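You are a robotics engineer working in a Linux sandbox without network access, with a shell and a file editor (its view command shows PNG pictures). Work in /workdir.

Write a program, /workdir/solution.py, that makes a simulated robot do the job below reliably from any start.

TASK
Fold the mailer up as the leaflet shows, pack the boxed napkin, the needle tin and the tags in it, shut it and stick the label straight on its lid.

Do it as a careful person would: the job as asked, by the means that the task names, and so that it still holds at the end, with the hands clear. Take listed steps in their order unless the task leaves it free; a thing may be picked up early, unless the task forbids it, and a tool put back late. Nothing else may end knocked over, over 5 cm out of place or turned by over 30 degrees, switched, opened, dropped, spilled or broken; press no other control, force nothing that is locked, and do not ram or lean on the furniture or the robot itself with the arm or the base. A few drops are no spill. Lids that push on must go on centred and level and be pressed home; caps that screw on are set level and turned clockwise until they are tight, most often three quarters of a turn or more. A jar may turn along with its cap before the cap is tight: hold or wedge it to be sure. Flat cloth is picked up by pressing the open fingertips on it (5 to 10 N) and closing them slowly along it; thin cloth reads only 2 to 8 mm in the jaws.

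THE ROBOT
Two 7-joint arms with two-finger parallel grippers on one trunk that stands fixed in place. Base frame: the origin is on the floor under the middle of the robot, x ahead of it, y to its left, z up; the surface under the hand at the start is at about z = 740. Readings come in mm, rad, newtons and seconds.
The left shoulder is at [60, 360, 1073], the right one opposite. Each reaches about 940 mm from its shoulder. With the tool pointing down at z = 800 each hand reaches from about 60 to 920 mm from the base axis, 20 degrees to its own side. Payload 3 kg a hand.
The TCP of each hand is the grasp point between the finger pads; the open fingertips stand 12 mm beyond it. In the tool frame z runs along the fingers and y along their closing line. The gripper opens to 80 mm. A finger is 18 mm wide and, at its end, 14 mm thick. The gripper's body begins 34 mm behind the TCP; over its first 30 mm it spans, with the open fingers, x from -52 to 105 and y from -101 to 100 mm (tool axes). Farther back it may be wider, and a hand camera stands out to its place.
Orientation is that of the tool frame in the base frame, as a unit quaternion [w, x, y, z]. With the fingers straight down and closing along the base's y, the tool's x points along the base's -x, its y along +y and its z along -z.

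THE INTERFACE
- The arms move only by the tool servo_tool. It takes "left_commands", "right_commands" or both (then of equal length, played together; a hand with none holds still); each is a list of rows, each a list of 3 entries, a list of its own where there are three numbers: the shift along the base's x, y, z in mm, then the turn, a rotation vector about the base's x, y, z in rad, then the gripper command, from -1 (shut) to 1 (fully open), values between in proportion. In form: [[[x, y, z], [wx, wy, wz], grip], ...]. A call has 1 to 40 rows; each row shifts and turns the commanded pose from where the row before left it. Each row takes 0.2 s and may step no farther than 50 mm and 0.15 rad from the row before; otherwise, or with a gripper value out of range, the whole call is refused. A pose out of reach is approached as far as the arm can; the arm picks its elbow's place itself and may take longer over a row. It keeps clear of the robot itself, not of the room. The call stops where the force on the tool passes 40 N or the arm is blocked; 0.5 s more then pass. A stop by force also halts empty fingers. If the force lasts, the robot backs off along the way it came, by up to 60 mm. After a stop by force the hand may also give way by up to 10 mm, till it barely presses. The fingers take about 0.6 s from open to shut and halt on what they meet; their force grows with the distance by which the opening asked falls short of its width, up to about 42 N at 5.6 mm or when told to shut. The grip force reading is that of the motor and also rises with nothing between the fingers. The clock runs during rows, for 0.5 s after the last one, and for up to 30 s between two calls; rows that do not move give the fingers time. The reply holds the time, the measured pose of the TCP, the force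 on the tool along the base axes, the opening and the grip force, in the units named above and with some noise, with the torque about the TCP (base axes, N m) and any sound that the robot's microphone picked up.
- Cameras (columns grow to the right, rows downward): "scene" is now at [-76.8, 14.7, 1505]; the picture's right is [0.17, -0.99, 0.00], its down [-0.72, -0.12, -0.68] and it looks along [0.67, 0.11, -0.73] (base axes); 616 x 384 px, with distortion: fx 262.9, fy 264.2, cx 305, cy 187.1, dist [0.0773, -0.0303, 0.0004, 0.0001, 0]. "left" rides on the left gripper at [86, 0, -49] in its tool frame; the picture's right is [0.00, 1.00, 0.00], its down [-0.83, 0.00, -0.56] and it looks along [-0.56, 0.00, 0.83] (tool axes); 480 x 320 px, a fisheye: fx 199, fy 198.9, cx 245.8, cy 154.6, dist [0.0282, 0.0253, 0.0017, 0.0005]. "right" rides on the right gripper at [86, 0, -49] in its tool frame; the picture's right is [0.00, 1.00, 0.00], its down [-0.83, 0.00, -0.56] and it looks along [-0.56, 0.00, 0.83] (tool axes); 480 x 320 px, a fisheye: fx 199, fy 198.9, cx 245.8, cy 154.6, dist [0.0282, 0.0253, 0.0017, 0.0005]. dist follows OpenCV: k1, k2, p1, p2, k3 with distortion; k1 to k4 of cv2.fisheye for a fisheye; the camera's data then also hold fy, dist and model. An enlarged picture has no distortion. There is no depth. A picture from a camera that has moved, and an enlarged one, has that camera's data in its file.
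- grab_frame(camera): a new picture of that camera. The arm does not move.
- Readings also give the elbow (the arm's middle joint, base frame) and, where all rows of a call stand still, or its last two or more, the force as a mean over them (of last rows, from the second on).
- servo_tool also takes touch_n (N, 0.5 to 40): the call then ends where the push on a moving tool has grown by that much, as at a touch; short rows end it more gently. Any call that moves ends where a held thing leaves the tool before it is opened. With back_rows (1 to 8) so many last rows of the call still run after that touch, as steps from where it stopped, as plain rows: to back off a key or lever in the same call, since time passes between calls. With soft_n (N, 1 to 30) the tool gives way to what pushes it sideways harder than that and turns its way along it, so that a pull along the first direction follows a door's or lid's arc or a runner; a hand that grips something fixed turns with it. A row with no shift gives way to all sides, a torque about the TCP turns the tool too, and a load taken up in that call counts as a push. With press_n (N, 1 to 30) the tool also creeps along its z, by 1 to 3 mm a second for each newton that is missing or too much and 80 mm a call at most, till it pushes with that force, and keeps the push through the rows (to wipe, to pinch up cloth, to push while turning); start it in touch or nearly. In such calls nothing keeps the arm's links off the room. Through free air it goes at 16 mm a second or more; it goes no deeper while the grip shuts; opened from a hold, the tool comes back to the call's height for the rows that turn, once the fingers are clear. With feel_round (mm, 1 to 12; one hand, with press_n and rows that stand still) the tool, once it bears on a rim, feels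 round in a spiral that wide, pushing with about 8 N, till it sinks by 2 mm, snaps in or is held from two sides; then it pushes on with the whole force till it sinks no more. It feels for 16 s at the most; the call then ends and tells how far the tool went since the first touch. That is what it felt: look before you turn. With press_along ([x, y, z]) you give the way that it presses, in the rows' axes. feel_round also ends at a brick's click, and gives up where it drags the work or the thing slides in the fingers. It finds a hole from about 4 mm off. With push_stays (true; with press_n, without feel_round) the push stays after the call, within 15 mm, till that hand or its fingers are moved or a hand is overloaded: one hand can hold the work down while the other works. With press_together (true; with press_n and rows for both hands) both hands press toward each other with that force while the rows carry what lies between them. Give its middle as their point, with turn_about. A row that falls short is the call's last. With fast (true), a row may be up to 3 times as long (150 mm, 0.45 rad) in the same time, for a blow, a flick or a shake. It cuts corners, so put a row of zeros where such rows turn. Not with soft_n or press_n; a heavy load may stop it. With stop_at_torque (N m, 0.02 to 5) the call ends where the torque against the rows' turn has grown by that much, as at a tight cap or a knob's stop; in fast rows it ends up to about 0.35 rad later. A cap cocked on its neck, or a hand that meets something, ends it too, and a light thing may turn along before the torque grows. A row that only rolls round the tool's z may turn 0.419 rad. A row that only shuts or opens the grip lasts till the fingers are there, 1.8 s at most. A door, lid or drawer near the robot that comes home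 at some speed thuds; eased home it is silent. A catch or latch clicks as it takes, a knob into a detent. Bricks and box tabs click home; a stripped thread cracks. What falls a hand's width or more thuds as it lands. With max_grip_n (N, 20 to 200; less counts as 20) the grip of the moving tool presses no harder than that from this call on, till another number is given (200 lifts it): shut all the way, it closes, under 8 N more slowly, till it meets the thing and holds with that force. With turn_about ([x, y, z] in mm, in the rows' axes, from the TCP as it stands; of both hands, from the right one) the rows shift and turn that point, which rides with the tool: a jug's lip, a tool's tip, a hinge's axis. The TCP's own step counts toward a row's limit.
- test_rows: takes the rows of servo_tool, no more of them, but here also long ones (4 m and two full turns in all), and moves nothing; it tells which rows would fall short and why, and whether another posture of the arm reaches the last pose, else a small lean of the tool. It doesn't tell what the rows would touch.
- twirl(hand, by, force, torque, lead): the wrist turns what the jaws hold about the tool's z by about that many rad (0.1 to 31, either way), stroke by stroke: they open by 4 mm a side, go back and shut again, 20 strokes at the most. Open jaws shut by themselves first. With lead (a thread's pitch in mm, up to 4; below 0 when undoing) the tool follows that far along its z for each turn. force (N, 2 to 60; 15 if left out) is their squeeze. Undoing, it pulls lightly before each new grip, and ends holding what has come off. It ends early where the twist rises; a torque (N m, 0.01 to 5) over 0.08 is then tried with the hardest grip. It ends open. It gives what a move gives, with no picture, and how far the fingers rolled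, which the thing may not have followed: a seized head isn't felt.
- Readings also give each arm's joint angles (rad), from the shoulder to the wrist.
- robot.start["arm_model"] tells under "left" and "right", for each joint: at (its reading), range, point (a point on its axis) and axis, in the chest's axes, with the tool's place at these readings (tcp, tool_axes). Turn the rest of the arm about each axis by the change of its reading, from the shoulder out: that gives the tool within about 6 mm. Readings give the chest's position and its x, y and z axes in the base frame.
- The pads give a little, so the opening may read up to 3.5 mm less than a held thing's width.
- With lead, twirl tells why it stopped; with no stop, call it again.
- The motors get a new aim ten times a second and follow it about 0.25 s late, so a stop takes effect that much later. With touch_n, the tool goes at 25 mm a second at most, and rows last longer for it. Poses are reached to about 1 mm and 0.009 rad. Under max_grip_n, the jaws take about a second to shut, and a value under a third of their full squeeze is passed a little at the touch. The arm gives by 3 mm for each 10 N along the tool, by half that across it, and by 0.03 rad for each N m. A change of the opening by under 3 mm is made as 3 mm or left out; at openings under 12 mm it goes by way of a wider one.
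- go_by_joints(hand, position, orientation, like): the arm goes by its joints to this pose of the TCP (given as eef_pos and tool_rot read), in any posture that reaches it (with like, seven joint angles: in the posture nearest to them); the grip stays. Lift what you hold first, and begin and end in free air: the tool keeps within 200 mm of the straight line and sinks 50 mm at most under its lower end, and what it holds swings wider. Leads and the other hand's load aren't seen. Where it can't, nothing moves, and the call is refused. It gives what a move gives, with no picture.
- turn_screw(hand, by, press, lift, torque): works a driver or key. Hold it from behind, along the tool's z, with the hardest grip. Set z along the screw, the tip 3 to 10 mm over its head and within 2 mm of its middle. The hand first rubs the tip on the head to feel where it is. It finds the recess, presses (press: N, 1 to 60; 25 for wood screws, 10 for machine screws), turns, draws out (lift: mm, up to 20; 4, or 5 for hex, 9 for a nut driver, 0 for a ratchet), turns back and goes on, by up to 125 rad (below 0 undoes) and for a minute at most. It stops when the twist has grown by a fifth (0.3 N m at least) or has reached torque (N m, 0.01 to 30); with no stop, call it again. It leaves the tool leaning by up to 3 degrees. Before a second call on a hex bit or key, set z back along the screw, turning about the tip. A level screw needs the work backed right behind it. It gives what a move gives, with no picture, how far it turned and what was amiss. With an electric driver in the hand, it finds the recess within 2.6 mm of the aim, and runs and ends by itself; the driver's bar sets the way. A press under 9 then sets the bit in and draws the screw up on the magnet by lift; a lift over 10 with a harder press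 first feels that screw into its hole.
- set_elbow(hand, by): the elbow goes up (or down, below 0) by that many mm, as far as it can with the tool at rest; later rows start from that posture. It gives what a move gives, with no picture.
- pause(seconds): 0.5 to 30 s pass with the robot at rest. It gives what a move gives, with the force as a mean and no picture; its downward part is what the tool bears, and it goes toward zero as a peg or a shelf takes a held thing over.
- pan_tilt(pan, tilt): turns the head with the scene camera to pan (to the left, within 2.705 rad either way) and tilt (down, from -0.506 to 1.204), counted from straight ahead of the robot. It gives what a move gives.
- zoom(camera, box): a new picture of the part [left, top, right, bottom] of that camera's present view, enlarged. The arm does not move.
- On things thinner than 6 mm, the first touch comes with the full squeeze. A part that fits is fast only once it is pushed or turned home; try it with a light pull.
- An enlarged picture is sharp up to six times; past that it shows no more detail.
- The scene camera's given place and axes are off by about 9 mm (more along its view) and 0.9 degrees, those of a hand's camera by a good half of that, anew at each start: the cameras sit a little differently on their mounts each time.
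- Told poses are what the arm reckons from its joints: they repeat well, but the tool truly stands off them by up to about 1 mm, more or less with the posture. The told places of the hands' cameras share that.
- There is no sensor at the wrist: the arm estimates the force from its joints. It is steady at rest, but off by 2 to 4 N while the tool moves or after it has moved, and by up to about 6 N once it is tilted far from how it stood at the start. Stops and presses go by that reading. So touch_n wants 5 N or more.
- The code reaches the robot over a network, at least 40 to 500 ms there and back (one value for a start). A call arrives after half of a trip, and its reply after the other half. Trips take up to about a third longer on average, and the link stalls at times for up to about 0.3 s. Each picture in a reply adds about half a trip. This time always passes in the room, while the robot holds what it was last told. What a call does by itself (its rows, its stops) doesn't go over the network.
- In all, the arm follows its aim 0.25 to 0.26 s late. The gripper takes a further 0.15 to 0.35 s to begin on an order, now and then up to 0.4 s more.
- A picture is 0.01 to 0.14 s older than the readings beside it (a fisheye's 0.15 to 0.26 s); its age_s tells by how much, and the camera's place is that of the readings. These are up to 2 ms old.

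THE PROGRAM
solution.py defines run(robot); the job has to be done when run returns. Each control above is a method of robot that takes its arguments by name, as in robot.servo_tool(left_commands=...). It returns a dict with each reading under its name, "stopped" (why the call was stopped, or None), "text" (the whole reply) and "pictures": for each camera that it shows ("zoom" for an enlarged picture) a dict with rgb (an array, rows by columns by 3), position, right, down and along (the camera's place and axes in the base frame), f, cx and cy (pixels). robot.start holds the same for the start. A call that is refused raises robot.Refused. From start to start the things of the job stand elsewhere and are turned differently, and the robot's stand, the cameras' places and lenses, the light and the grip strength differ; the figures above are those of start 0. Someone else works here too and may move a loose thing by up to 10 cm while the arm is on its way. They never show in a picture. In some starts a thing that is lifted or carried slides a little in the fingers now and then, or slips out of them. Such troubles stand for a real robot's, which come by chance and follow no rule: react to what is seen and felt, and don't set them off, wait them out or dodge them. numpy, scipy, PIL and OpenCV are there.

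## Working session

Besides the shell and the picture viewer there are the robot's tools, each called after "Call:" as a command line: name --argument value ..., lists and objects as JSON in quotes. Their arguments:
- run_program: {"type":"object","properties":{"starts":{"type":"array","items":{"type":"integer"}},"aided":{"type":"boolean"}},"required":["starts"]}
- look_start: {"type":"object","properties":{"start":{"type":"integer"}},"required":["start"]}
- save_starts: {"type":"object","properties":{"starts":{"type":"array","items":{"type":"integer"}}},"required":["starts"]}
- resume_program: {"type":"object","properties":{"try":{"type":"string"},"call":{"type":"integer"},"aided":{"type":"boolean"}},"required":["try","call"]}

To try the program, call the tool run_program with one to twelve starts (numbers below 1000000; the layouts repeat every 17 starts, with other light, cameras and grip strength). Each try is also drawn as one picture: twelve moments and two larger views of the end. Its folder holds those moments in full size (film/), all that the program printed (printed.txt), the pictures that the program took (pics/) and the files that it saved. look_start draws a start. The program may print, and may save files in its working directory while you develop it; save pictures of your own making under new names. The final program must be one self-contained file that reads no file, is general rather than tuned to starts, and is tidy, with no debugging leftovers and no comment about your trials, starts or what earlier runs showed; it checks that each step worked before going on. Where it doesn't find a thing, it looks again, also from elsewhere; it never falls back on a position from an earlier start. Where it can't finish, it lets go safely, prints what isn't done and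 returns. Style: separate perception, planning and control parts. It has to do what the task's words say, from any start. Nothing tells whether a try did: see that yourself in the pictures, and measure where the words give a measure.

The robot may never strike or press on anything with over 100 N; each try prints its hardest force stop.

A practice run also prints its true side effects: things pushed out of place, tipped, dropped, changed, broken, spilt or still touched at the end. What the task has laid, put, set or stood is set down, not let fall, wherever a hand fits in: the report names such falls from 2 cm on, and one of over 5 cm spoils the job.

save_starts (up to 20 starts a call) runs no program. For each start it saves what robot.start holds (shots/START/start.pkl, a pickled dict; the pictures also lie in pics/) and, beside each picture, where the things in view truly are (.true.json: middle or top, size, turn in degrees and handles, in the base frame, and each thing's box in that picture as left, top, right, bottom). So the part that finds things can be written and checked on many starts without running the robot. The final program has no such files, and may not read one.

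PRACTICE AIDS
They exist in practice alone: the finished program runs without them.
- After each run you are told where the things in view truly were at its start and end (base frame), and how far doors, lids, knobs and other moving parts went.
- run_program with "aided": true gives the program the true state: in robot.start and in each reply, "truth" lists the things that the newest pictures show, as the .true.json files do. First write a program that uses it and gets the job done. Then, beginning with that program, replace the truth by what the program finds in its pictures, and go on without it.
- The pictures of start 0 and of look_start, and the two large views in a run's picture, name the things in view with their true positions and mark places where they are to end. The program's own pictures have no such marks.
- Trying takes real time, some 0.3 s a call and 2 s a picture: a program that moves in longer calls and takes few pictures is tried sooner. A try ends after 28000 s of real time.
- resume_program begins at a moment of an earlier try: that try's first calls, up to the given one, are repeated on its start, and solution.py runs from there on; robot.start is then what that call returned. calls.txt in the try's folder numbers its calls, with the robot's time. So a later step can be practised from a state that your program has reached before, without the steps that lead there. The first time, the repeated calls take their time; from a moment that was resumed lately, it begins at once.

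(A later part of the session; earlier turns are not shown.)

```bash
cd /workdir && cat src/p6_control.py src/p7_job.py src/p9_run.py
```

```text
# =============================================================================
# Control: moving the hands
# =============================================================================


class Motion:
    """Moves the hands through poses given in a work frame."""

    def __init__(self, robot):
        self.robot, self.state, self.frame = robot, robot.start, BASE
        self.arms = {hand: Arm(robot.start, hand) for hand in HANDS}
        self.aims = {hand: self.measured(hand).opened(min(80.0, self.width(hand))) for hand in HANDS}
        self.clicks = 0

    def call(self, control, **arguments):
        try:
            reply = getattr(self.robot, control)(**arguments)
        except self.robot.Refused as refusal:
            raise Trouble(f"{control} was refused: {refusal}") from None
        if "left_eef_pos" in reply:
            self.state = reply
        self.clicks += len(re.findall(r"heard:.*click", reply["text"]))
        return reply

    def measured(self, hand):
        w, x, y, z = self.state[hand + "_tool_rot"]
        return Pose(np.array(self.state[hand + "_eef_pos"], float), Rotation.from_quat([x, y, z, w]).as_matrix())

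    def width(self, hand):
        return self.state[hand + "_grip_width"]

    def force(self, hand):
        return np.array(self.state[hand + "_ft_force"]) @ self.frame.axes

    def aim(self, hand):
        return self.frame.local(self.aims[hand])

    def where(self, hand, part=TIP):
        pose = self.frame.local(self.measured(hand))
        return pose.position + pose.axes @ part

    def pause(self, seconds):
        self.call("pause", seconds=seconds)

    def _restart(self, hands=HANDS):
        for hand in hands:
            self.aims[hand] = self.measured(hand).opened(self.aims[hand].width)

    def _rows(self, goals, step, turn_step):
        """A pose for each row and hand, with the hands passing their goals in step."""
        rows = {hand: [self.aims[hand]] for hand in goals}
        for index in range(max(map(len, goals.values()))):
            legs = {}
            for hand, poses in goals.items():
                start, end = rows[hand][-1], poses[min(index, len(poses) - 1)]
                legs[hand] = (start, end.position - start.position,
                              Rotation.from_matrix(end.axes @ start.axes.T).as_rotvec(),
                              0.0 if end.width is None else end.width - start.width)
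            count = 1 + int(max(max(np.linalg.norm(shift) / step, np.linalg.norm(twist) / turn_step)
                                for _, shift, twist, _ in legs.values()) - 1e-6)
            for hand, (start, shift, twist, opening) in legs.items():
                rows[hand] += [Pose(start.position + share * shift, turn(np.degrees(twist), share) @ start.axes,
                                    start.width + share * opening) for share in np.arange(1, count + 1) / count]
        return {hand: poses[1:] for hand, poses in rows.items()}

    def _play(self, rows, **options):
        commands = {}
        for hand, poses in rows.items():
            commands[hand + "_commands"] = [
                [(end.position - start.position).tolist(),
                 Rotation.from_matrix(end.axes @ start.axes.T).as_rotvec().tolist(),
                 float(np.clip(end.width / 40 - 1, -1, 1))] for start, end in zip([self.aims[hand]] + poses, poses)]
        reply = self.call("servo_tool", **commands, **options)
        self.aims.update({hand: poses[-1] for hand, poses in rows.items()})
        if reply["stopped"]:
            self._restart()
        return reply

    def go(self, moves, step=40.0, turn_step=0.14, retries=2):
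        """Move each hand through its pose or poses, at up to step mm a row. A brief jolt is passed slowly."""
        rows = self._rows({hand: [self.frame.place(pose) for pose in (poses if isinstance(poses, list) else [poses])]
                           for hand, poses in moves.items()}, step, turn_step)
        done = 0
        while done < min(map(len, rows.values())):
            before = dict(self.aims)
            reply = self._play({hand: poses[done:done + 40] for hand, poses in rows.items()})
            if "out of reach" in reply["text"]:
                self._restart(moves)
                raise Trouble("a pose was out of reach")
            if not reply["stopped"]:
                done += 40
                continue
            row = re.search(r"stopped in row (\d+)", reply["text"])
            done += max(0, int(row[1]) - 2) if row else 0
            before.update({hand: poses[done] for hand, poses in rows.items()})
            for hand in rows:
                self.aims[hand] = self.aims[hand].opened(before[hand].width)
            if not (retries and row and "force" in reply["text"]) or not self._creep(before, moves):
                raise Trouble(f"a move was stopped: {reply['stopped']}")
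            retries -= 1
        if any(np.linalg.norm(self.measured(hand).position - self.aims[hand].position) > 16 for hand in moves):
            raise Trouble("a hand was held back")

    def _creep(self, poses, moving):
        """After a stop, ease the hands back to their poses, a holding hand first."""
        for hand in sorted(HANDS, key=lambda hand: hand in moving):
            if np.linalg.norm(poses[hand].position - self.aims[hand].position) < 25:
                if self._play({hand: self._rows({hand: [poses[hand]]}, 1.2, 0.14)[hand][:40]})["stopped"]:
                    return False
        return True

    def grip(self, hand, width):
        """Open or shut the fingers where they are, and wait for them."""
        self.go({hand: [self.aim(hand).opened(width)] * 4})

    def rise(self, hands, height, step=25.0):
        """Lift the hands straight up until no part of them is lower than the height."""
        lifts = {hand: height - hand_points(self.aim(hand))[:, 2].min() for hand in hands}
        moves = {hand: [self.aim(hand).raised(min(lift, 15)), self.aim(hand).raised(lift)]
                 for hand, lift in lifts.items() if lift > 2}
        if moves:
            self.go(moves, step=step)

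    def swing(self, hand, pose, posture=None):
        """Go to a pose in free air by the joints."""
        goal = self.frame.place(pose)
        x, y, z, w = Rotation.from_matrix(goal.axes).as_quat()
        like = self.arms[hand].posture(goal) if posture is None else posture
        reply = self.call("go_by_joints", hand=hand, position=goal.position.tolist(), orientation=[w, x, y, z],
                          like=like.tolist())
        self.aims[hand] = goal.opened(self.aims[hand].width)
        if reply["stopped"]:
            self._restart()
            raise Trouble(f"a swing was stopped: {reply['stopped']}")


# =============================================================================
# Control: the job
# =============================================================================

TRAVEL_HEIGHT = 175.0
PARKED = {"left": touching((420, 560, 280), tool(-90)), "right": touching((440, -330, 280), tool(-90))}
FOLD_SPREAD = 7.0


class Eyes:
    """Takes the pictures."""

    def __init__(self, motion):
        self.motion = motion
        pictures = motion.robot.start["pictures"]
        self.cameras = {name: Camera(pictures[name]) for name in ("scene", *HANDS)}
        self.scene = View(self.cameras["scene"], pictures["scene"])

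    def views(self, *names):
        self.motion.pause(0.5)
        views = [View(self.cameras[name], self.motion.call("grab_frame", camera=name)["pictures"][name]) for name in names]
        if "scene" in names:
            self.scene = views[names.index("scene")]
        return views

    def enlarged(self, point, radius):
        """A new picture of the scene round a point."""
        rows, columns = self.scene.shape
        half = radius * self.scene.scale(point) * np.array([1.3, 0.85])
        middle = self.scene.project(point)
        box = np.clip([middle - half, middle + half], 0, (columns, rows)).ravel()
        picture = self.motion.call("zoom", camera="scene", box=[int(v) for v in box])["pictures"]["zoom"]
        return View(self.cameras["scene"], picture, self.scene)


class Bench:
    """What is known of the table, and the ways of looking and moving that all the steps share."""

    def __init__(self, robot):
        self.motion = Motion(robot)
        self.eyes = Eyes(self.motion)
        self.mailer, self.folds, self.seen_folds = None, {}, {}
        self.things, self.planner = {}, None

    # --- travelling ---

    def hover(self, poses, frame=None):
        """Bring hands over their poses and a hand with none out of the way."""
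        motion = self.motion
        motion.frame = frame or self.mailer
        motion.rise(HANDS, TRAVEL_HEIGHT)
        over = {hand: pose.raised(max(0, TRAVEL_HEIGHT - hand_points(pose)[:, 2].min())) for hand, pose in poses.items()}
        apart = {hand: motion.frame.axes.T @ (0, -80 * side, 0) for hand, side in SIDES.items()}
        ends = {hand: over[hand].shifted(*apart[hand] * (len(over) - 1)) if hand in over else motion.frame.local(PARKED[hand]._replace(
            position=BASE.to_base(PARKED[hand].position))) for hand in HANDS}
        if np.linalg.norm(motion.aim("left").position - motion.aim("right").position) < 330:
            motion.go({hand: motion.aim(hand).shifted(*apart[hand]) for hand in HANDS})
        for hand in sorted(HANDS, key=lambda hand: -np.linalg.norm(ends[hand].position - motion.aim(OTHER[hand]).position)):
            if np.abs(ends[hand].position - motion.aim(hand).position).max() > 1 or not np.allclose(
                    ends[hand].axes, motion.aim(hand).axes, atol=0.01):
                motion.swing(hand, ends[hand])
        if over:
            motion.go(over)

    def approach(self, poses, gap):
        """Bring hands to a gap above their poses on the mailer, looking twice on the way."""
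        for _ in range(3):
            self.hover(poses)
            if self.see(*poses) > 25:
                continue
            self.motion.go({hand: pose.raised(gap + 25) for hand, pose in poses.items()}, step=25)
            if self.see(*poses) < 10:
                self.motion.go({hand: pose.raised(gap) for hand, pose in poses.items()}, step=12)
                return
        raise Trouble("the mailer does not stay where it was seen")

    # --- looking ---

    def survey(self):
        """Find the blank, calibrate the cameras on it and map the table."""
        self.hover({}, BASE)
        scene, = self.eyes.views("scene")
        blank, board = find_blank(scene), find_board(scene)
        if blank is None or board is None:
            raise Trouble("the blank or the order board is not in sight")
        middle = blank.to_base((0, 50, 0))
        views = [self.eyes.enlarged(middle, 300)]
        stations = [("left", spin, middle[:2] + shift, height) for spin, shift, height in (
            (-170, (-20, 120), 250), (-90, (-90, 0), 200), (-10, (-40, -70), 230))]
        stations += [("right", spin, np.minimum(middle[:2] + shift, (600, 150)), height) for spin, shift, height in (
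            (0, (-30, -180), 240), (-90, (-110, -110), 200))]
        stations.append(("right", -150, np.minimum(board.frame.origin[:2] + (0, 110), (640, 50)), 260))
        for hand, spin, place, height in stations:
            self.hover({hand: touching((*place, height), tool(spin), 80)}, BASE)
            views += self.eyes.views(hand)
        rough = fit_mailer(views[1:4], blank, {}, reaches=(60, 40, 25))
        seen = fit_mailer(views, rough.frame, {}, calibrate=self.eyes.cameras.values(), reaches=(55, 25, 14, 8, 5, 3, 3))
        board = find_board(scene)
        if seen.support < 500 or seen.misfit > 0.05 or board is None:
            raise Trouble("the views of the blank do not agree")
        self.mailer = seen.frame
        self.planner = Planner(self.motion.arms, Room(scene, [scene, *views], seen.frame, board), self.things)
        label = Block(board.frame.moved(0, 50), LABEL_WIDTH, LABEL_LENGTH, FEEDER_TOP, FEEDER_TOP)
        self.things.update({"board": board, "label": label, "feeder": feeder_under(label)})
        close = [self.eyes.enlarged(board.frame.origin, 230), views[-1]]
        for name, size in ITEMS.items():
            anywhere = Block(board.frame.moved(0, -80), *size, BOARD_TOP, BOARD_TOP + ITEM_HEIGHT)
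            self.things[name] = find_block(close, name, anywhere, span=150, turns=90)[0]

    def _loose(self):
        return {name: FOLD_SPREAD for name, angle in self.folds.items() if angle}

    def see(self, *hands):
        """Look at the mailer, with more cameras and a wider search if need be. Gives how far off it was."""
        views = self.eyes.views(*hands)
        seen = fit_mailer(views, self.mailer, self.folds, self._loose())
        if not seen.trusted:
            views = views + [self.eyes.enlarged(self.mailer.to_base((0, 40, 30)), 330)]
            seen = fit_mailer(views, self.mailer, self.folds, self._loose())
        if not seen.trusted:
            near = np.arange(-120, 121, 8)
            start = search_mailer(views, self.folds, self.mailer + grid(near, near, np.arange(-30, 31, 5)))
            seen = fit_mailer(views, start, self.folds, self._loose())
        if not seen.trusted:
            raise Trouble("the mailer does not look as it should")
        offset = seen.frame.offset(self.mailer)
        self.mailer = self.motion.frame = seen.frame
        self.seen_folds = seen.folds
        return offset

    def shows(self, views, **folds):
        """Do the views fit these folds better than the ones known so far?"""
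        changed = {name.replace("_", " "): angle for name, angle in folds.items()}
        return agreement(views, self.mailer, {**self.folds, **changed}) > agreement(views, self.mailer, self.folds)

    # --- touching and sliding ---

    def touch_table(self, poses):
        """Ease fingertips from above onto the table. Gives each hand's height at which they just clear it."""
        motion = self.motion
        motion.go({hand: pose.raised(3) for hand, pose in poses.items()}, step=4)
        motion.go({hand: pose.raised(-2.2) for hand, pose in poses.items()}, step=1.5)

        def heights():
            return {hand: (motion.frame.local(motion.measured(hand)).position - pose.position)[2] for hand, pose in poses.items()}

        floors = {hand: np.clip(height, -0.8, 2.5) for hand, height in heights().items()}
        motion.go({hand: [pose.raised(floors[hand] + 1.5), pose.raised(floors[hand] + 1)] for hand, pose in poses.items()}, step=1.5)
        return {hand: 2 * floors[hand] + 1.7 - height for hand, height in heights().items()}

    def bear_down(self, hand, pose, force=20.0):
        """Press from just above a pose. The arm pushes away from its shoulder as it does, so aim toward that."""
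        motion = self.motion
        down = np.array([0, 0, -1.0]) + 0.33 * unit(motion.frame.to_local(motion.arms[hand].shoulder) * (1, 1, 0))
        motion.go({hand: pose.raised(3)}, step=4)
        idle = motion.force(hand)[2]
        motion.go({hand: [pose, pose.shifted(*6 * down)]}, step=1.5)
        more = np.clip((force - (motion.force(hand)[2] - idle)) / 2.6, 0, 7)
        if more > 1:
            motion.go({hand: pose.shifted(*(6 + more) * down)}, step=1.5)

    def pinch(self, hand):
        self.motion.grip(hand, 0)
        if self.motion.width(hand) < 0.8:
            raise Trouble("the fingers missed the card")

    def let_go(self, hand, width=40.0):
        self.motion.grip(hand, width)
        self.motion.go({hand: self.motion.aim(hand).drawn_back(45)}, step=20)

    def slide(self, hands, goal, step=15.0):
        """Move the mailer with the hands that have it."""
        motion, start = self.motion, self.mailer
        motion.go({hand: [start.local(start.toward(goal, share).place(motion.aim(hand))) for share in np.linspace(0, 1, 8)[1:]]
                   for hand in hands}, step=step, turn_step=0.06)
        self.mailer = motion.frame = goal

    def take_handle(self, hand):
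        formed = self.folds.get(hand + " outer", 0) > 45
        self.approach({hand: on_handle(hand, formed, width=40 if formed else 50)}, 45)
        self.motion.go({hand: on_handle(hand, formed, width=40 if formed else 50)}, step=15)
        self.pinch(hand)

    def bring(self, task):
        """Slide the mailer to where the task is best done."""
        goal = self.planner.placement(task, self.folds, self.mailer)
        if goal is self.mailer:
            return
        handles = [hand for hand in HANDS if self.folds.get(hand + " inner") or self.folds.get(hand + " outer")]
        if handles:
            hand = self.planner.carrier(self.mailer, goal, handles, self.folds)
            self.take_handle(hand)
            self.slide([hand], goal)
            self.let_go(hand)
        else:
            poses = self.planner.cage(self.mailer, goal)
            self.approach(poses, 10)
            heights = self.touch_table(poses)
            self.motion.go({hand: pose.raised(heights[hand] + 0.4) for hand, pose in poses.items()}, step=1)
            self.slide(HANDS, goal, step=8)
            self.motion.rise(HANDS, 20, step=8)
            self.see(*HANDS)
            if self.mailer.offset(goal) > 25:
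                raise Trouble("the blank did not follow the hands")


class Folding:
    """Folds the blank into an open box."""

    WORK = Frame(500, 210, -90)

    def __init__(self, bench):
        self.bench, self.motion, self.folds = bench, bench.motion, bench.folds

    def _lift(self, crease):
        """Raise a flat flap by friction on its edge, in two strokes, and get the fingers behind it."""
        motion, hand, flap = self.motion, crease.hand, crease.flap
        for force in crease.push + np.array([0, 3, 6]):
            height = self.bench.touch_table({hand: flap.at_edge(0, -8, 0)})[hand]
            motion.go({hand: flap.at_edge(0, -3.5, height)}, step=1.5)
            motion.go({hand: flap.at_edge(0, 4, height)}, step=1)
            push = 4 + np.clip((force - motion.force(hand) @ flap.outward) / 2.4, -1, 6)
            for top in (28, 50):
                motion.go({hand: flap.at_edge(0, push, height)}, step=1)
                motion.go({hand: [flap.at_edge(angle, push * min(1, 1.3 - angle / 60), height)
                                  for angle in np.linspace(0, top, top // 4)[1:]]}, step=8)
                motion.go({hand: [flap.off_edge(angle) for angle in np.linspace(top, 6, 4)]}, step=15)
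                if top < 50:
                    motion.go({hand: [flap.at_edge(0, -8, height), flap.at_edge(0, -3.5, height)]}, step=2)
            motion.go({hand: crease.sweep()}, step=8)
            if self.bench.shows(self.bench.eyes.views(hand), **{crease.panel: 75}):
                return
            motion.go({hand: [flap.off_edge(angle) for angle in (75, 55, 35, 15)] + [flap.at_edge(0, -9, 10)]}, step=12)
        raise Trouble(f"the {crease.panel} would not lift")

    def _fold_over(self, crease):
        self._lift(crease)
        self.motion.go({crease.hand: crease.over()}, step=8)
        self.folds[crease.panel] = crease.rest

    def _begin(self, crease, task):
        self.bench.bring(task)
        self.bench.approach(crease.ready(), 10)
        self.bench.bear_down(OTHER[crease.hand], crease.hold)
        self._fold_over(crease)

    def _single(self, panel, task, seconds):
        crease = CREASES[panel]
        self._begin(crease, task)
        self.motion.pause(seconds)
        self.motion.go({crease.hand: crease.release()}, step=10)

    def left_inner_wall(self):
        self._single("left inner", crease_task(self.WORK, "left inner", "right inner"), 5)

    def right_inner_wall(self):
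        self._single("right inner", crease_task(self.WORK, "left inner", "right inner"), 5)

    def wings(self):
        motion, right, left = self.motion, CREASES["right wing"], CREASES["left wing"]
        self._begin(right, crease_task(self.WORK, "right wing", "left wing"))
        motion.go({"right": right.pressed(5, 8)}, step=2)
        self.folds["right wing"] = 175
        motion.go({"left": [motion.aim("left").raised(15), left.flap.at_edge(0, -8, 60), left.flap.at_edge(0, -9, 12)]})
        self.bench.see("left")
        self._fold_over(left)
        motion.pause(12)
        motion.go({"left": left.release(), "right": right.release()}, step=10)
        self.folds["right wing"] = right.rest

    def tuck_flap(self):
        self._single("tuck", crease_task(Frame(490, 210, -35), "tuck"), 8)

    def front_and_back(self):
        """The right hand pins the folded front wall while the left one folds back wall and lid into a Z."""
        motion, front = self.motion, CREASES["front"]
        self._begin(front, back_task())
        motion.go({"right": front.pressed(4, 6).shifted(y=-4)}, step=2)
        self.folds["front"] = 154
        motion.rise(["left"], 120)
        motion.swing("left", on_wing(0, 0, -72, 125))
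        motion.go({"left": on_wing(0, 0, -72, 85, 50)})
        self.bench.see("left")
        motion.go({"left": [on_wing(0, 0, -72, 85), on_wing(0, 0, -72, 32)._replace(width=50)][1:]}, step=20)
        motion.go({"left": on_wing(0, 0, -74, 22, 50)}, step=1)
        self.bench.pinch("left")
        motion.go({"left": wing_path((0, 0), (22, 0), (35, -45), (65, -72))}, step=4, turn_step=0.05)
        motion.go({"left": wing_path((65, -72), (34, -42))}, step=6)
        motion.go({"right": front.release()}, step=6)
        motion.go({"right": [FRONT_STOP.pose(-14, 12, 30), FRONT_STOP.pose(-2.5, 12, 30)]}, step=3)
        motion.go({"left": wing_path((34, -42), (95, -98), (130, -122), (162, -146))}, step=4, turn_step=0.05)
        motion.pause(12)
        motion.go({"left": wing_path((162, -146), (130, -122), (100, -92))}, step=6, turn_step=0.05)
        self.bench.let_go("left")
        motion.go({"right": FRONT_STOP.pose(-20, 12, 30)})
        self.folds.update({"front": 88, "back": 86, "lid": -88})
        self.folds.update({f"{hand} {end} ear": -22 for hand in HANDS for end in ("front", "back")})

    def _ears(self, hand):
        bench, motion, holder = self.bench, self.motion, OTHER[hand]
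        goal = bench.planner.placement(ears_task(hand), self.folds, bench.mailer)
        bench.take_handle(holder)
        bench.slide([holder], goal)
        motion.go({holder: [on_handle(holder, lean=lean) for lean in (6, 12)]}, step=3, turn_step=0.07)
        for ear in (Ear(hand, "back"), Ear(hand, "front")):
            if self.folds[ear.panel] > 45:
                continue
            motion.rise([hand], 150)
            motion.swing(hand, ear.ready().raised(120))
            motion.go({hand: ear.ready().raised(100)})
            bench.see(hand)
            motion.go({hand: ear.ready()}, step=20)
            motion.go({hand: ear.close_in()}, step=5)
            motion.go({hand: ear.quarter()}, turn_step=0.1)
            motion.go({hand: ear.over()}, step=4)
            motion.pause(6)
            motion.go({hand: ear.release()}, step=10)
            self.folds.update({ear.panel: 92, ear.panel.split()[1]: 78})
        motion.rise([hand], 150)
        motion.go({holder: on_handle(holder)}, step=3, turn_step=0.07)
        bench.let_go(holder)

    def right_ears(self):
        self._ears("right")

    def left_ears(self):
        self._ears("left")

    def _erect_back(self, hand):
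        """Draw the back wall upright by a wing, so that its ear lies under the wall top."""
        motion, back, lid = self.motion, self.bench.seen_folds["back"], self.bench.seen_folds["lid"]
        grip = on_wing(back, lid, SIDES[hand] * 73, 36, 50, spin=0)
        motion.go({hand: [grip.raised(75), grip]}, step=20)
        self.bench.pinch(hand)
        pinched = motion.aim(hand)
        motion.go({hand: pinched.shifted(y=-20, z=2)}, step=2)
        motion.pause(2)
        motion.go({hand: pinched.shifted(y=-15, z=2)}, step=2)
        motion.grip(hand, 40)
        motion.go({hand: motion.aim(hand).raised(70)}, step=15)
        self.folds["back"] = 88

    def _press_tab(self, hand, side):
        motion, clicks = self.motion, self.motion.clicks
        motion.go({hand: [side.palm(65, 2), side.palm(65, -9)]}, step=1, turn_step=0.02)
        for height in (62, 59, 56, 53, 51):
            if motion.clicks > clicks and height < 59 or motion.force(hand)[2] > 30:
                break
            motion.go({hand: side.palm(height, -9)}, step=1)
        motion.go({hand: side.palm(70, -5)}, step=2)
        return motion.clicks > clicks

    def _side(self, hand):
        bench, motion, side, holder = self.bench, self.motion, Side(hand), OTHER[hand]
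        bench.bring(side_task(hand))
        bench.approach({hand: side.lift(0, 0, 50).raised(60), holder: side.front_hold(80, 50).drawn_back(60)}, 0)
        motion.go({holder: side.front_hold(80, 50)}, step=20)
        motion.go({holder: [side.front_hold(angle, width) for angle, width in ((83, 30), (86, 20), (88, 10), (91, 0))]}, step=2)
        bench.pinch(holder)
        motion.go({holder: side.front_hold().raised(-3)}, step=2)
        self.folds["front"] = 90
        if self.folds["back"] < 85:
            self._erect_back(hand)
        motion.go({hand: [side.lift(0, 0, 50).raised(110), side.lift(0, 0, 50)]}, step=20)
        bench.pinch(hand)
        motion.go({hand: side.raising()}, step=5, turn_step=0.07)
        motion.pause(8)
        motion.go({hand: [side.lift(72, -15), side.lift(54, 0)]}, step=5, turn_step=0.06)
        motion.go({hand: [side.lift(54, 0, width) for width in (20, 40, 40, 40)] + [side.lift(54, 0, 40, 85)]}, step=15)
        motion.go({hand: side.behind()}, step=20)
        motion.go({hand: side.rolling()}, step=6)
        motion.go({hand: side.straddling()}, step=4)
        motion.go({hand: side.squeezing()})
        locked = self._press_tab(hand, side)
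        motion.go({hand: [side.palm(72, 0, 26)] * 3 + [side.palm(150, 0, 26).shifted(x=3 * side.side)]}, step=15)
        bench.let_go(holder)
        if not locked:
            raise Trouble(f"the {hand} tab did not click home")
        self.folds.update({hand + " outer": 90, hand + " top": 90, hand + " inner": 90})

    def right_side(self):
        self._side("right")

    def left_side(self):
        self._side("left")


def steps(bench):
    folding = Folding(bench)
    return [bench.survey, folding.left_inner_wall, folding.right_inner_wall, folding.wings, folding.tuck_flap,
            folding.front_and_back, folding.right_ears, folding.left_ears, folding.right_side, folding.left_side]


def run(robot):
    for step in steps(Bench(robot)):
        step()
```

```bash
cd /workdir && cat src/p2_perception.py; sed -n 80,200p runs/081_start15/log.txt | cut -c1-170
```

```text
# =============================================================================
# Perception
# =============================================================================

TEAL, WOOD = 0.12, -0.065
WOOD_COLOUR = np.array([1.25, 1.0, 0.75])
MOUNT_SPREAD = np.array([6, 6, 10, 0.6, 0.6, 0.6])


class Camera:
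    """What is learnt about a camera: its colour gains and the errors of its told place and tilt."""

    def __init__(self, picture):
        self.gains, self.errors = np.ones(3), np.zeros(6)
        view = View(self, picture)
        pixels = view.project(grid(np.arange(480, 900, 10), np.arange(-550, 600, 10), [TABLE_Z]))
        colours = np.stack([view.read(channel, pixels) for channel in view.channels], -1)
        colours = colours[colours.sum(1) > 120]
        if len(colours) > 100:
            shares = colours / colours.mean(1, keepdims=True)
            warmth = shares[:, 0] - shares[:, 2]
            self.gains = WOOD_COLOUR / np.median(shares[warmth > np.percentile(warmth, 55)], 0)


class View:
    """A picture with its colour maps. An enlarged picture names the whole one that it is a part of."""

    def __init__(self, camera, picture, whole=None):
        self.camera, self.picture = camera, picture
        self.axes = np.array([picture["right"], picture["down"], picture["along"]])
        self.carrier = self.axes if whole is None else whole.axes
        self.channels = red, green, blue = cv2.split((picture["rgb"] * camera.gains).astype(np.float32))
        self.shape = red.shape
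        self.light = (red + green + blue) / 3
        self.cyan = (green + blue) / 2 - red
        total = cv2.GaussianBlur(3 * self.light, (0, 0), 0.7) + 12
        self.teal = cv2.GaussianBlur(self.cyan, (0, 0), 0.7) / total
        self.yellow = cv2.GaussianBlur((red + green) / 2 - blue, (0, 0), 0.7) / total

    @property
    def position(self):
        return self.picture["position"] + self.camera.errors[:3] @ self.carrier

    def project(self, points):
        tilt = turn(self.camera.errors[3:] @ self.carrier, 1.0)
        x, y, z = np.moveaxis((np.asarray(points, float) - self.position) @ (tilt @ self.axes.T), -1, 0)
        lens = self.picture
        if lens.get("model") == "fisheye":
            radius = np.maximum(np.hypot(x, y), 1e-9)
            angle = np.minimum(np.arctan2(radius, z), 1.7)
            scale = angle * np.polyval([*lens["dist"][3::-1], 1], angle ** 2) / radius
            a, b = x * scale, y * scale
        else:
            a, b = (np.clip(v / np.maximum(z, 1.0), -1.5, 1.5) for v in (x, y))
            if lens.get("dist") is not None:
                k1, k2, p1, p2, k3 = lens["dist"]
                r2 = a * a + b * b
                scale = np.polyval([k3, k2, k1, 1], r2)
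                a, b = (a * scale + 2 * p1 * a * b + p2 * (r2 + 2 * a * a),
                        b * scale + 2 * p2 * a * b + p1 * (r2 + 2 * b * b))
        return np.stack([a, b], -1) * (lens["f"], lens.get("fy", lens["f"])) + (lens["cx"], lens["cy"])

    def scale(self, points):
        """Pixels to a millimetre at the points."""
        return self.picture["f"] / np.linalg.norm(points - self.position, axis=-1)

    @staticmethod
    def read(image, pixels):
        """The image's values at the pixels, and 0 outside it."""
        flat = pixels.reshape(-1, 2).astype(np.float32)
        rows = np.resize(flat, (len(flat) // 1024 + 1, 1024, 2))
        return cv2.remap(image, rows, None, cv2.INTER_LINEAR).ravel()[:len(flat)].reshape(pixels.shape[:-1])

    def cover(self, polygons):
        """A mask of the pixels that polygons in space cover."""
        mask = np.zeros(self.shape, np.float32)
        for polygon in polygons:
            cv2.fillPoly(mask, [np.round(self.project(polygon) * 16).astype(np.int32)], 1.0, shift=4)
        return mask

    def verdict(self, points):
        """1 where the card's colour shows at the points, -1 for the table's, else 0."""
        teal = self.read(self.teal, self.project(points))
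        return (teal > TEAL) * 1.0 - (teal < WOOD)


class Outline:
    """The mailer's silhouette as one view ought to show it, matched with the edges that it does show."""

    def __init__(self, view, frame, folds, reach):
        mailer = Mailer(folds)
        faces = np.array([frame.to_base(mailer.rim(height=k * Mailer.CARD / 2)) for k in (-1, 1)])
        pixels = view.project(faces)
        middle = view.project(frame.to_base(mailer.rim()))
        ahead = mailer.points(Mailer.OWNER, Mailer.RIM + Mailer.OUTWARD[:, ::-1] * (1, -1))
        normal = unit(view.project(frame.to_base(ahead)) - middle)[:, ::-1] * (1, -1)
        outward = view.project(frame.to_base(mailer.rim(outside=1.0))) - middle
        normal *= np.sign((normal * outward).sum(1))[:, None]
        face = (pixels * normal).sum(-1).argmax(0)
        pixels = pixels[face, np.arange(len(face))]
        scale = view.scale(faces[0])
        cover = view.cover(rim[Mailer.OWNER == k] for rim in faces for k in range(len(Mailer.PANELS)))

        def beside(image, steps):
            return view.read(image, pixels[:, None] + normal[:, None] * steps[..., None])

        margin = np.maximum(3.0, 3.5 * scale)[:, None]
        free = beside(cover, margin * (0.7, 1.5)).max(1) < 0.5
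        inner, outer = beside(view.teal, margin * (-1, 1)).T
        self.wrong = free & ((inner < WOOD) & (beside(cover, -1.5 * margin)[:, 0] > 0.5) | (outer > TEAL))
        self.right = free & (inner > TEAL) & (outer < WOOD)

        span = int(reach * scale.max()) + 6
        steps = np.arange(-span, span + 1.0)[None]
        teal, cyan = beside(view.teal, steps), beside(view.cyan, steps)
        edge = ((teal[:, :-7] > TEAL) & (teal[:, 1:-6] > TEAL) & (teal[:, 6:-1] < WOOD) & (teal[:, 7:] < WOOD)
                & (cyan[:, 3:-4] + cyan[:, 3:-4] >= cyan[:, :-7] + cyan[:, 7:])
                & (cyan[:, 4:-3] + cyan[:, 4:-3] < cyan[:, :-7] + cyan[:, 7:]))
        first = np.where(edge, np.abs(steps[:, 3:-4] + 0.5), np.inf).argmin(1)
        window = np.take_along_axis(cyan, first[:, None] + np.arange(8), 1)
        high, low = window[:, :2].mean(1), window[:, 6:].mean(1)
        gap = steps[0, first] + 1.6 + (window[:, 2:6] - low[:, None]).sum(1) / np.maximum(high - low, 1.0)
        self.found = free & edge.any(1) & (np.abs(gap) < reach * scale + 1.0)

        self.view, self.normal = view, normal[self.found]
        self.height = ((face - 0.5) * Mailer.CARD)[self.found]
        self.edge = ((pixels * normal).sum(1) + gap)[self.found]
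        self.noise = np.hypot(0.35, 0.5 * scale[self.found])

    def errors(self, frame, mailer):
        points = mailer.points(Mailer.OWNER[self.found], Mailer.RIM[self.found], self.height)
        return ((self.view.project(frame.to_base(points)) * self.normal).sum(1) - self.edge) / self.noise


class Sighting(NamedTuple):
    """The mailer as it was seen: how many outline points agree, and the share that do not."""

    frame: Frame
    folds: dict
    support: int
    misfit: float

    @property
    def trusted(self):
        return self.support >= 25 and self.misfit < 0.2


def fit_mailer(views, frame, folds, loose=None, calibrate=(), reaches=(14, 9, 5, 3)):
    """Fit the mailer's place to the views, and with it the folds in loose (name: spread) and some cameras' errors."""
    loose = loose or {}
    prior = np.array([*frame, *(folds.get(name, 0.0) for name in loose), *np.zeros(6 * len(calibrate))])
    spread = np.array([8, 8, 3, *loose.values(), *np.tile(MOUNT_SPREAD, len(calibrate))])
    guess = np.concatenate([prior[:3 + len(loose)], *(camera.errors for camera in calibrate)])

    def unpack(values):
        for camera, errors in zip(calibrate, values[3 + len(loose):].reshape(-1, 6)):
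            camera.errors = errors
        return Frame(*values[:3]), {**folds, **dict(zip(loose, values[3:]))}

    def residuals(values, outlines, tolerance):
        place, angles = unpack(values)
        mailer = Mailer(angles)
        seen = np.concatenate([outline.errors(place, mailer) for outline in outlines])
        return np.concatenate([tolerance * np.arcsinh(seen / tolerance), (values - prior) / spread])

    for reach in reaches:
        outlines = [Outline(view, *unpack(guess), reach) for view in views]
        guess = least_squares(residuals, guess, args=(outlines, reach / 3), x_scale=spread, max_nfev=6).x
    place, angles = unpack(guess)
    outlines = [Outline(view, place, angles, reaches[-1]) for view in views]
    right, wrong = sum(o.right.sum() for o in outlines), sum(o.wrong.sum() for o in outlines)
    return Sighting(place, angles, right, wrong / max(right + wrong, 1))


def agreement(views, frame, folds):
    """Pixels of card less pixels of table under the mailer's silhouette."""
    rim = frame.to_base(Mailer(folds).rim())
    polygons = [rim[Mailer.OWNER == k] for k in range(len(Mailer.PANELS))]
    return sum((view.cover(polygons) * ((view.teal > TEAL) * 1.0 - (view.teal < WOOD))).sum() for view in views)


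def search_mailer(views, folds, frames):
    """The row of frames that best puts the mailer's outline between teal and table."""
    mailer = Mailer(folds)
    inside, outside = mailer.rim(outside=-9.0)[::4], mailer.rim(outside=12.0)[::2]
    score = np.zeros(len(frames))
    for view in views:
        typical = Frame(*np.median(frames, 0))
        rim = typical.to_base(mailer.rim())
        cover = view.cover(rim[Mailer.OWNER == k] for k in range(len(Mailer.PANELS)))
        around = outside[view.read(cover, view.project(typical.to_base(outside))) < 0.5]
        for part in np.array_split(np.arange(len(frames)), len(frames) // 2000 + 1):
            score[part] += view.verdict(to_base_all(frames[part], inside)).mean(1)
            score[part] -= view.verdict(to_base_all(frames[part], around)).sum(1) / max(len(around), 1)
    return Frame(*frames[score.argmax()])


def find_blank(view):
    """The flat blank anywhere on the table, or None."""
    cells = grid(np.arange(250, 1050, 10), np.arange(-600, 750, 10), [TABLE_Z])
    teal = (view.verdict(cells) > 0).reshape(80, -1).astype(np.uint8)
    count, _, stats, centres = cv2.connectedComponentsWithStats(cv2.erode(teal, np.ones((5, 5))))
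    if count < 2:
        return None
    column, row = centres[1 + stats[1:, cv2.CC_STAT_AREA].argmax()]
    near = np.arange(-108, 109, 12)
    coarse = search_mailer([view], {}, grid(250 + 10 * row + near, -600 + 10 * column + near, np.arange(-180, 180, 6)))
    sighting = fit_mailer([view], coarse, {}, reaches=(25, 18, 12, 8))
    return sighting.frame if sighting.support >= 60 and sighting.misfit < 0.35 else None


def likeness(view, name):
    """For each pixel, from -1 to 1: does it look like that thing?"""
    wood = view.light[(view.teal < WOOD) & (view.yellow > 0.08)]
    light = view.light / (np.percentile(wood, 70) if len(wood) > 200 else np.percentile(view.light, 80))
    pale = [(0.06 - view.yellow) / 0.03, (view.teal + 0.07) / 0.03]
    signs = {"board": [(view.teal + 0.04) / 0.04],
             "feeder": [(0.5 - light) / 0.1, (0.1 - view.teal) / 0.03, (0.03 - view.yellow) / 0.03],
             "tags": [(view.yellow - 0.175) / 0.035],
             "needle tin": [(view.teal - 0.105) / 0.04],
             "boxed napkin": [(0.014 - view.teal) / 0.02, (light - 0.5) / 0.1, *pale],
             "label": [(0.07 - view.teal) / 0.05, (light - 0.72) / 0.25, *pale]}[name]
    return np.clip(np.min(signs, 0), -1, 1).astype(np.float32)


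def block_scores(view, image, block, frames, bands):
    """For each row of frames, from -1 to 1: how well the block's silhouette fits the image."""
    rim, outward = rim_samples(Block(BASE, *block[1:]).corners()[[0, 2, 6, 4], :2], max(block.length / 10, 2 * bands[0]))
    edge = to_base_all(frames, np.column_stack([rim, np.full(len(rim), block.top)]))
    out = to_base_all(frames, np.column_stack([rim + outward, np.full(len(rim), block.top)])) - edge
    edge[..., 2] -= (((view.position - edge) * out).sum(-1) > 0) * (block.top - block.bottom)
    pixels = view.project(edge)
    across = view.project(edge + out) - pixels
    steps = [view.read(image, pixels - band * across) - view.read(image, pixels + band * across) for band in bands]
    return np.mean(steps, (0, 2)) / 2


def find_block(views, name, block, span=12.0, turns=8.0):
    """The block at its best place within span and turns of where it was, and how well it fits there."""
    images = [likeness(view, name) for view in views]
    step = min(block.width / 6, max(span / 4, 1.5))
    while True:
        turn_step = np.degrees(step / (0.5 * max(block.length, block.width)))
        shifts = step * np.arange(-np.ceil(span / step), np.ceil(span / step) + 1)
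        frames = block.frame + grid(shifts, shifts, np.linspace(-turns, turns, 1 + 2 * round(turns / turn_step)))
        bands = (max(1.0, step), max(2.5, 2 * step))
        scores = np.concatenate([np.mean([block_scores(view, image, block, part, bands)
                                          for view, image in zip(views, images)], 0)
                                 for part in np.array_split(frames, len(frames) // 4000 + 1)])
        block = block._replace(frame=Frame(*frames[scores.argmax()]))
        if step < 0.6:
            return block, np.mean([block_scores(view, image, block, [block.frame], (3.0, 5.0))
                                   for view, image in zip(views, images)])
        span, turns, step = 1.5 * step, min(turns, 1.5 * turn_step), step / 2.5


def find_board(view):
    """The order board, with its y toward the feeder, or None."""
    frames = grid(np.arange(380, 900, 14), np.arange(-450, 60, 14), np.arange(-180, 180, 10))
    patches = (("feeder", 1, grid((-44, 44), (52, 95, 140), [FEEDER_TOP])),
               ("feeder", 1, grid((-20, 20), (108, 140), [FEEDER_TOP])),
               ("label", 1, grid((-12, 12), (28, 50, 72), [FEEDER_TOP])),
               ("board", 1, grid((-80, 0, 80), (-145, -90), [BOARD_TOP])),
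               ("board", -1, grid((-115, 115), (-170, -100), [0])))
    scores = sum(sign * view.read(likeness(view, name), view.project(to_base_all(frames, points))).mean(1)
                 for name, sign, points in patches)
    board = Block(Frame(*frames[scores.argmax()]), 190.0, 320.0, 0.0, BOARD_TOP)
    board, score = find_block([view], "board", board, span=24, turns=12)
    return board if scores.max() > 2.5 and score > 0.4 else None


class Room:
    """A map of the table: its front edge, and how far each spot is from walls and things other than the job's."""

    CELL, CORNER, SIZE = 8.0, np.array([200.0, -900.0]), (120, 205)

    def __init__(self, scene, views, blank, board):
        cells = grid(*(self.CORNER[k] + self.CELL * np.arange(self.SIZE[k]) for k in (0, 1)), [TABLE_Z])
        x, y = cells[:, :2].T.reshape(2, *self.SIZE)
        near_blank = cv2.dilate(self._paint(blank.to_base(Mailer({}).rim()), Mailer.OWNER), np.ones((5, 5))) > 0
        near_board = board.distance(cells).reshape(self.SIZE) < 30
        lit = scene.read(scene.light * (scene.teal < WOOD), scene.project(cells)).reshape(self.SIZE)
        profile = np.percentile(lit[:, np.abs(y[0]) < 560], 70, axis=1)
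        self.edge = x[np.argmax(profile > 0.78 * np.median(profile[40:70])), 0]
        wood = np.any([view.verdict(cells) < 0 for view in views], 0).reshape(self.SIZE)
        taken = ~(wood | near_blank | near_board)
        first = np.argmax(x[:, 0] > self.edge + 30)
        taken[:first] = taken[first] & (y[0] < -400)
        taken = cv2.morphologyEx(taken.astype(np.uint8), cv2.MORPH_OPEN, np.ones((4, 4)))
        labels = cv2.connectedComponents(taken)[1]
        tall = (taken > 0) & np.isin(labels, np.concatenate([labels[-1], labels[:, 0]]))
        self._to_any, self._to_tall = self._distances(taken > 0), self._distances(tall)

    def _paint(self, points, owners):
        mask = np.zeros(self.SIZE, np.uint8)
        for owner in set(owners):
            cv2.fillPoly(mask, [np.round(self._cells(points[owners == owner])).astype(np.int32)], 1)
        return mask

    def _cells(self, points):
        return ((points[..., :2] - self.CORNER) / self.CELL)[..., ::-1]

    def _distances(self, mask):
        outside, inside = (cv2.distanceTransform(part.astype(np.uint8), cv2.DIST_L2, 5) for part in (~mask, mask))
        return (outside - inside - 0.5) * self.CELL

    def clearance(self, points):
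        cells = np.clip(self._cells(points), 0, np.array(self.SIZE[::-1]) - 1)
        over_flat_things = np.maximum(View.read(self._to_any, cells), 3 * (points[..., 2] - TABLE_Z - 10))
        return np.minimum(View.read(self._to_tall, cells), over_flat_things)
  _lift:1359             t184 r at(233,0,2) lag(5,0,0) F(12,0,5) w44 | 
  _lift:1360             t186 r at(225,0,32) lag(4,0,0) F(11,2,4) w44 | rt13 ri14
  _lift:1362             t187 r at(240,0,8) lag(0,0,0) F(1,2,0) w44 | 
  _lift:1364             t189 r at(235,-1,1) lag(0,-1,0) F(1,1,0) w44 | 
  _lift:1359             t192 r at(232,0,2) lag(5,0,0) F(10,1,5) w44 | 
  _lift:1360             t195 r at(209,0,52) lag(2,0,0) F(6,2,0) w44 | rt15 ri36
  _lift:1362             t197 r at(240,-1,8) lag(0,-1,0) F(2,0,0) w44 | ri12
  _lift:1365             t200 r at(186,-1,46) lag(1,-1,0) F(2,1,1) w44 | rt11 ri64
  _fold_over:1373        t205 r at(118,-1,13) lag(1,-1,1) F(5,1,3) w44 | rt19 ri154
  _single:1386           t213 r at(181,-2,40) lag(0,-2,0) F(1,1,0) w44 | rt8 ri91
== right_inner_wall t214.1 r214 (484,211,-95) rt8 ri91
==== begin wings
  hover:1186             t217 l at(-7,-2,176) lag(0,0,-1) F(0,-1,1) w50 r at(182,-1,178) lag(1,-1,0) F(1,0,-2) w44 | li85 rt8 ri91
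  hover:1192             t218 l at(-87,-11,175) lag(0,-1,-1) F(1,0,-1) w50 r at(261,7,178) lag(0,0,0) F(-1,2,-1) w44 | lt5 li85 rt8 ri91
  hover:1198             t224 l at(-160,0,175) lag(0,0,0) F(1,-2,0) w50 | lt5 li85
  SEE see:1251 1 (483,212,-95) sup 174 mis 0.04 err[-0.1  0.9] yaw-0.3 li102/85
  approach:1206          t227 l at(-159,0,106) lag(0,0,0) F(1,-1,1) w50 | lt5 li85
  SEE see:1251 1 (483,212,-95) sup 136 mis 0.16 err[0.1 1. ] yaw-0.3 li96/85
  approach:1208          t230 l at(-159,0,81) lag(0,0,0) F(1,0,-1) w50 | lt5 li85
  take_handle:1316       t231 l at(-159,0,36) lag(0,0,0) F(-1,-1,1) w50 | lt5 li85
  pinch:1298             t233 l at(-159,0,36) lag(0,0,0) F(-2,-1,0) w3 | lt6 li84
  slide:1309             t235 l at(-192,-72,36) lag(0,0,0) F(2,0,0) w3 | lt6 li84
  let_go:1303            t237 l at(-160,0,36) lag(0,0,0) F(1,-1,0) w40 | lt6 li84
  let_go:1304            t238 l at(-159,0,81) lag(0,0,0) F(-2,-2,1) w40 | lt6 li84
  hover:1186             t240 l at(-159,0,176) lag(0,0,0) F(0,-1,1) w40 | lt6 li84
  hover:1198             t247 r at(151,175,175) lag(0,0,-1) F(1,0,-1) w2 l at(-37,175,179) lag(0,0,0) F(0,1,1) w40 | rt8 ri90
  SEE see:1251 2 (441,251,-84) sup 269 mis 0.00 err[0.  2.7] yaw0.2 ri98/90
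  approach:1206          t250 r at(151,175,37) lag(0,0,1) F(1,1,1) w2 l at(-37,175,42) lag(0,0,0) F(-1,0,1) w40 | rt8 ri90
  SEE see:1251 2 (442,251,-84) sup 213 mis 0.11 err[0.6 2. ] yaw0.4 ri94/90
  approach:1208          t253 r at(151,175,11) lag(0,0,0) F(0,1,-1) w2 l at(-37,175,16) lag(0,0,-1) F(0,0,1) w40 | rt8 ri90
  bear_down:1290         t254 l at(-37,175,10) lag(0,0,0) F(0,-1,1) w40 | rt8 ri90
  bear_down:1292         t256 l at(-37,175,6) lag(1,2,6) F(4,0,14) w40 | rt8 ri90
  bear_down:1295         t257 l at(-37,175,6) lag(1,3,8) F(5,0,21) w40 | rt8 ri90
  touch_table:1276       t258 r at(150,175,4) lag(0,0,0) F(0,2,1) w2 | rt8 ri90
  touch_table:1277       t260 r at(151,175,1) lag(0,0,3) F(1,-1,5) w2 | rt8 ri90
  touch_table:1283       t261 r at(150,175,2) lag(0,0,0) F(0,0,0) w2 | rt8 ri90
  _lift:1355             t262 r at(146,175,2) lag(1,0,1) F(4,2,1) w2 | rt8 ri90
  _lift:1356             t265 r at(143,175,2) lag(4,0,0) F(9,1,0) w2 | rt8 ri90
  _lift:1359             t266 r at(142,175,2) lag(5,0,0) F(11,1,0) w2 | rt8 ri90
  _lift:1360             t268 r at(135,175,29) lag(3,0,0) F(6,0,0) w2 | rt8 ri90 rw28
  _lift:1362             t269 r at(150,174,8) lag(1,-1,1) F(0,0,0) w2 | rt8 ri90 rw8
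  _lift:1364             t271 r at(146,174,2) lag(0,-1,1) F(2,2,0) w2 | rt8 ri90 rw8
  _lift:1359             t273 r at(141,175,1) lag(4,0,0) F(9,-1,0) w2 | rt8 ri90 rw8
  _lift:1360             t276 r at(121,174,46) lag(0,-1,1) F(2,0,0) w2 | rt8 ri90 rw20
  _lift:1362             t278 r at(150,174,8) lag(0,-1,1) F(-2,1,1) w2 | rt8 ri90 rw20
  _lift:1365             t281 r at(101,175,39) lag(0,0,1) F(3,2,1) w2 | rt8 ri90 rw75
  _fold_over:1373        t286 r at(40,175,13) lag(0,0,1) F(2,0,0) w2 | ri90 rw169
  wings:1397             t288 r at(40,174,11) lag(0,-1,10) F(7,-7,16) w2 | ri90 rw172
  wings:1399             t290 l at(-151,175,13) lag(0,0,0) F(1,-2,1) w1 | lt6 li84 rw172
  SEE see:1251 1 (445,253,-84) sup 72 mis 0.00 err[-0.1  1.5] yaw-0.0 li87/84 rw175/172
  touch_table:1276       t292 l at(-150,175,3) lag(0,0,0) F(-1,0,1) w1 | lt6 li84 rw172
  touch_table:1277       t294 l at(-150,175,0) lag(0,0,2) F(0,-1,8) w1 | lt6 li84 rw172
  touch_table:1283       t295 l at(-150,175,2) lag(0,0,1) F(1,-1,1) w1 | lt6 li84 rw172
  _lift:1355             t297 l at(-145,175,1) lag(0,0,0) F(0,-1,1) w1 | lt6 li84 rw172
  _lift:1356             t299 l at(-141,175,1) lag(-3,0,0) F(-6,-1,1) w1 | lt6 li84 rw172
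  _lift:1359             t300 l at(-140,175,1) lag(-5,0,1) F(-9,0,1) w1 | lt6 li84 rw172
  _lift:1360             t302 l at(-134,175,28) lag(-3,0,1) F(-4,-2,0) w1 | lt6 li84 lw29 rw172
  _lift:1362             t304 l at(-150,174,8) lag(0,-1,1) F(-1,-1,0) w1 | lt6 li84 lw9 rw172
  _lift:1364             t306 l at(-146,175,1) lag(0,0,1) F(1,-1,-2) w1 | lt6 li84 lw9 rw172
  _lift:1359             t308 l at(-140,175,1) lag(-4,0,1) F(-9,0,1) w1 | lt6 li84 lw9 rw172
  _lift:1360             t311 l at(-119,175,45) lag(1,0,1) F(-1,-2,0) w1 | lt6 li84 lw19 rw172
  _lift:1362             t313 l at(-149,175,8) lag(1,0,1) F(0,0,1) w1 | lt6 li84 lw19 rw172
  _lift:1365             t316 l at(-101,175,38) lag(0,0,1) F(-2,-1,2) w1 | lt6 li84 lw74 rw172
  _fold_over:1373        t321 l at(-40,175,12) lag(0,0,0) F(-3,2,3) w1 | lw170 ri90 rw172
  wings:1403             t336 l at(-96,176,38) lag(0,1,0) F(1,-1,1) w1 r at(96,175,38) lag(0,0,0) F(1,1,1) w2 | lw102 ri90 rw104
== wings t337.4 r358 (445,253,-84) lw102 ri90 rw104
end lt6 li84 lw102 rt8 ri90 rw104
```

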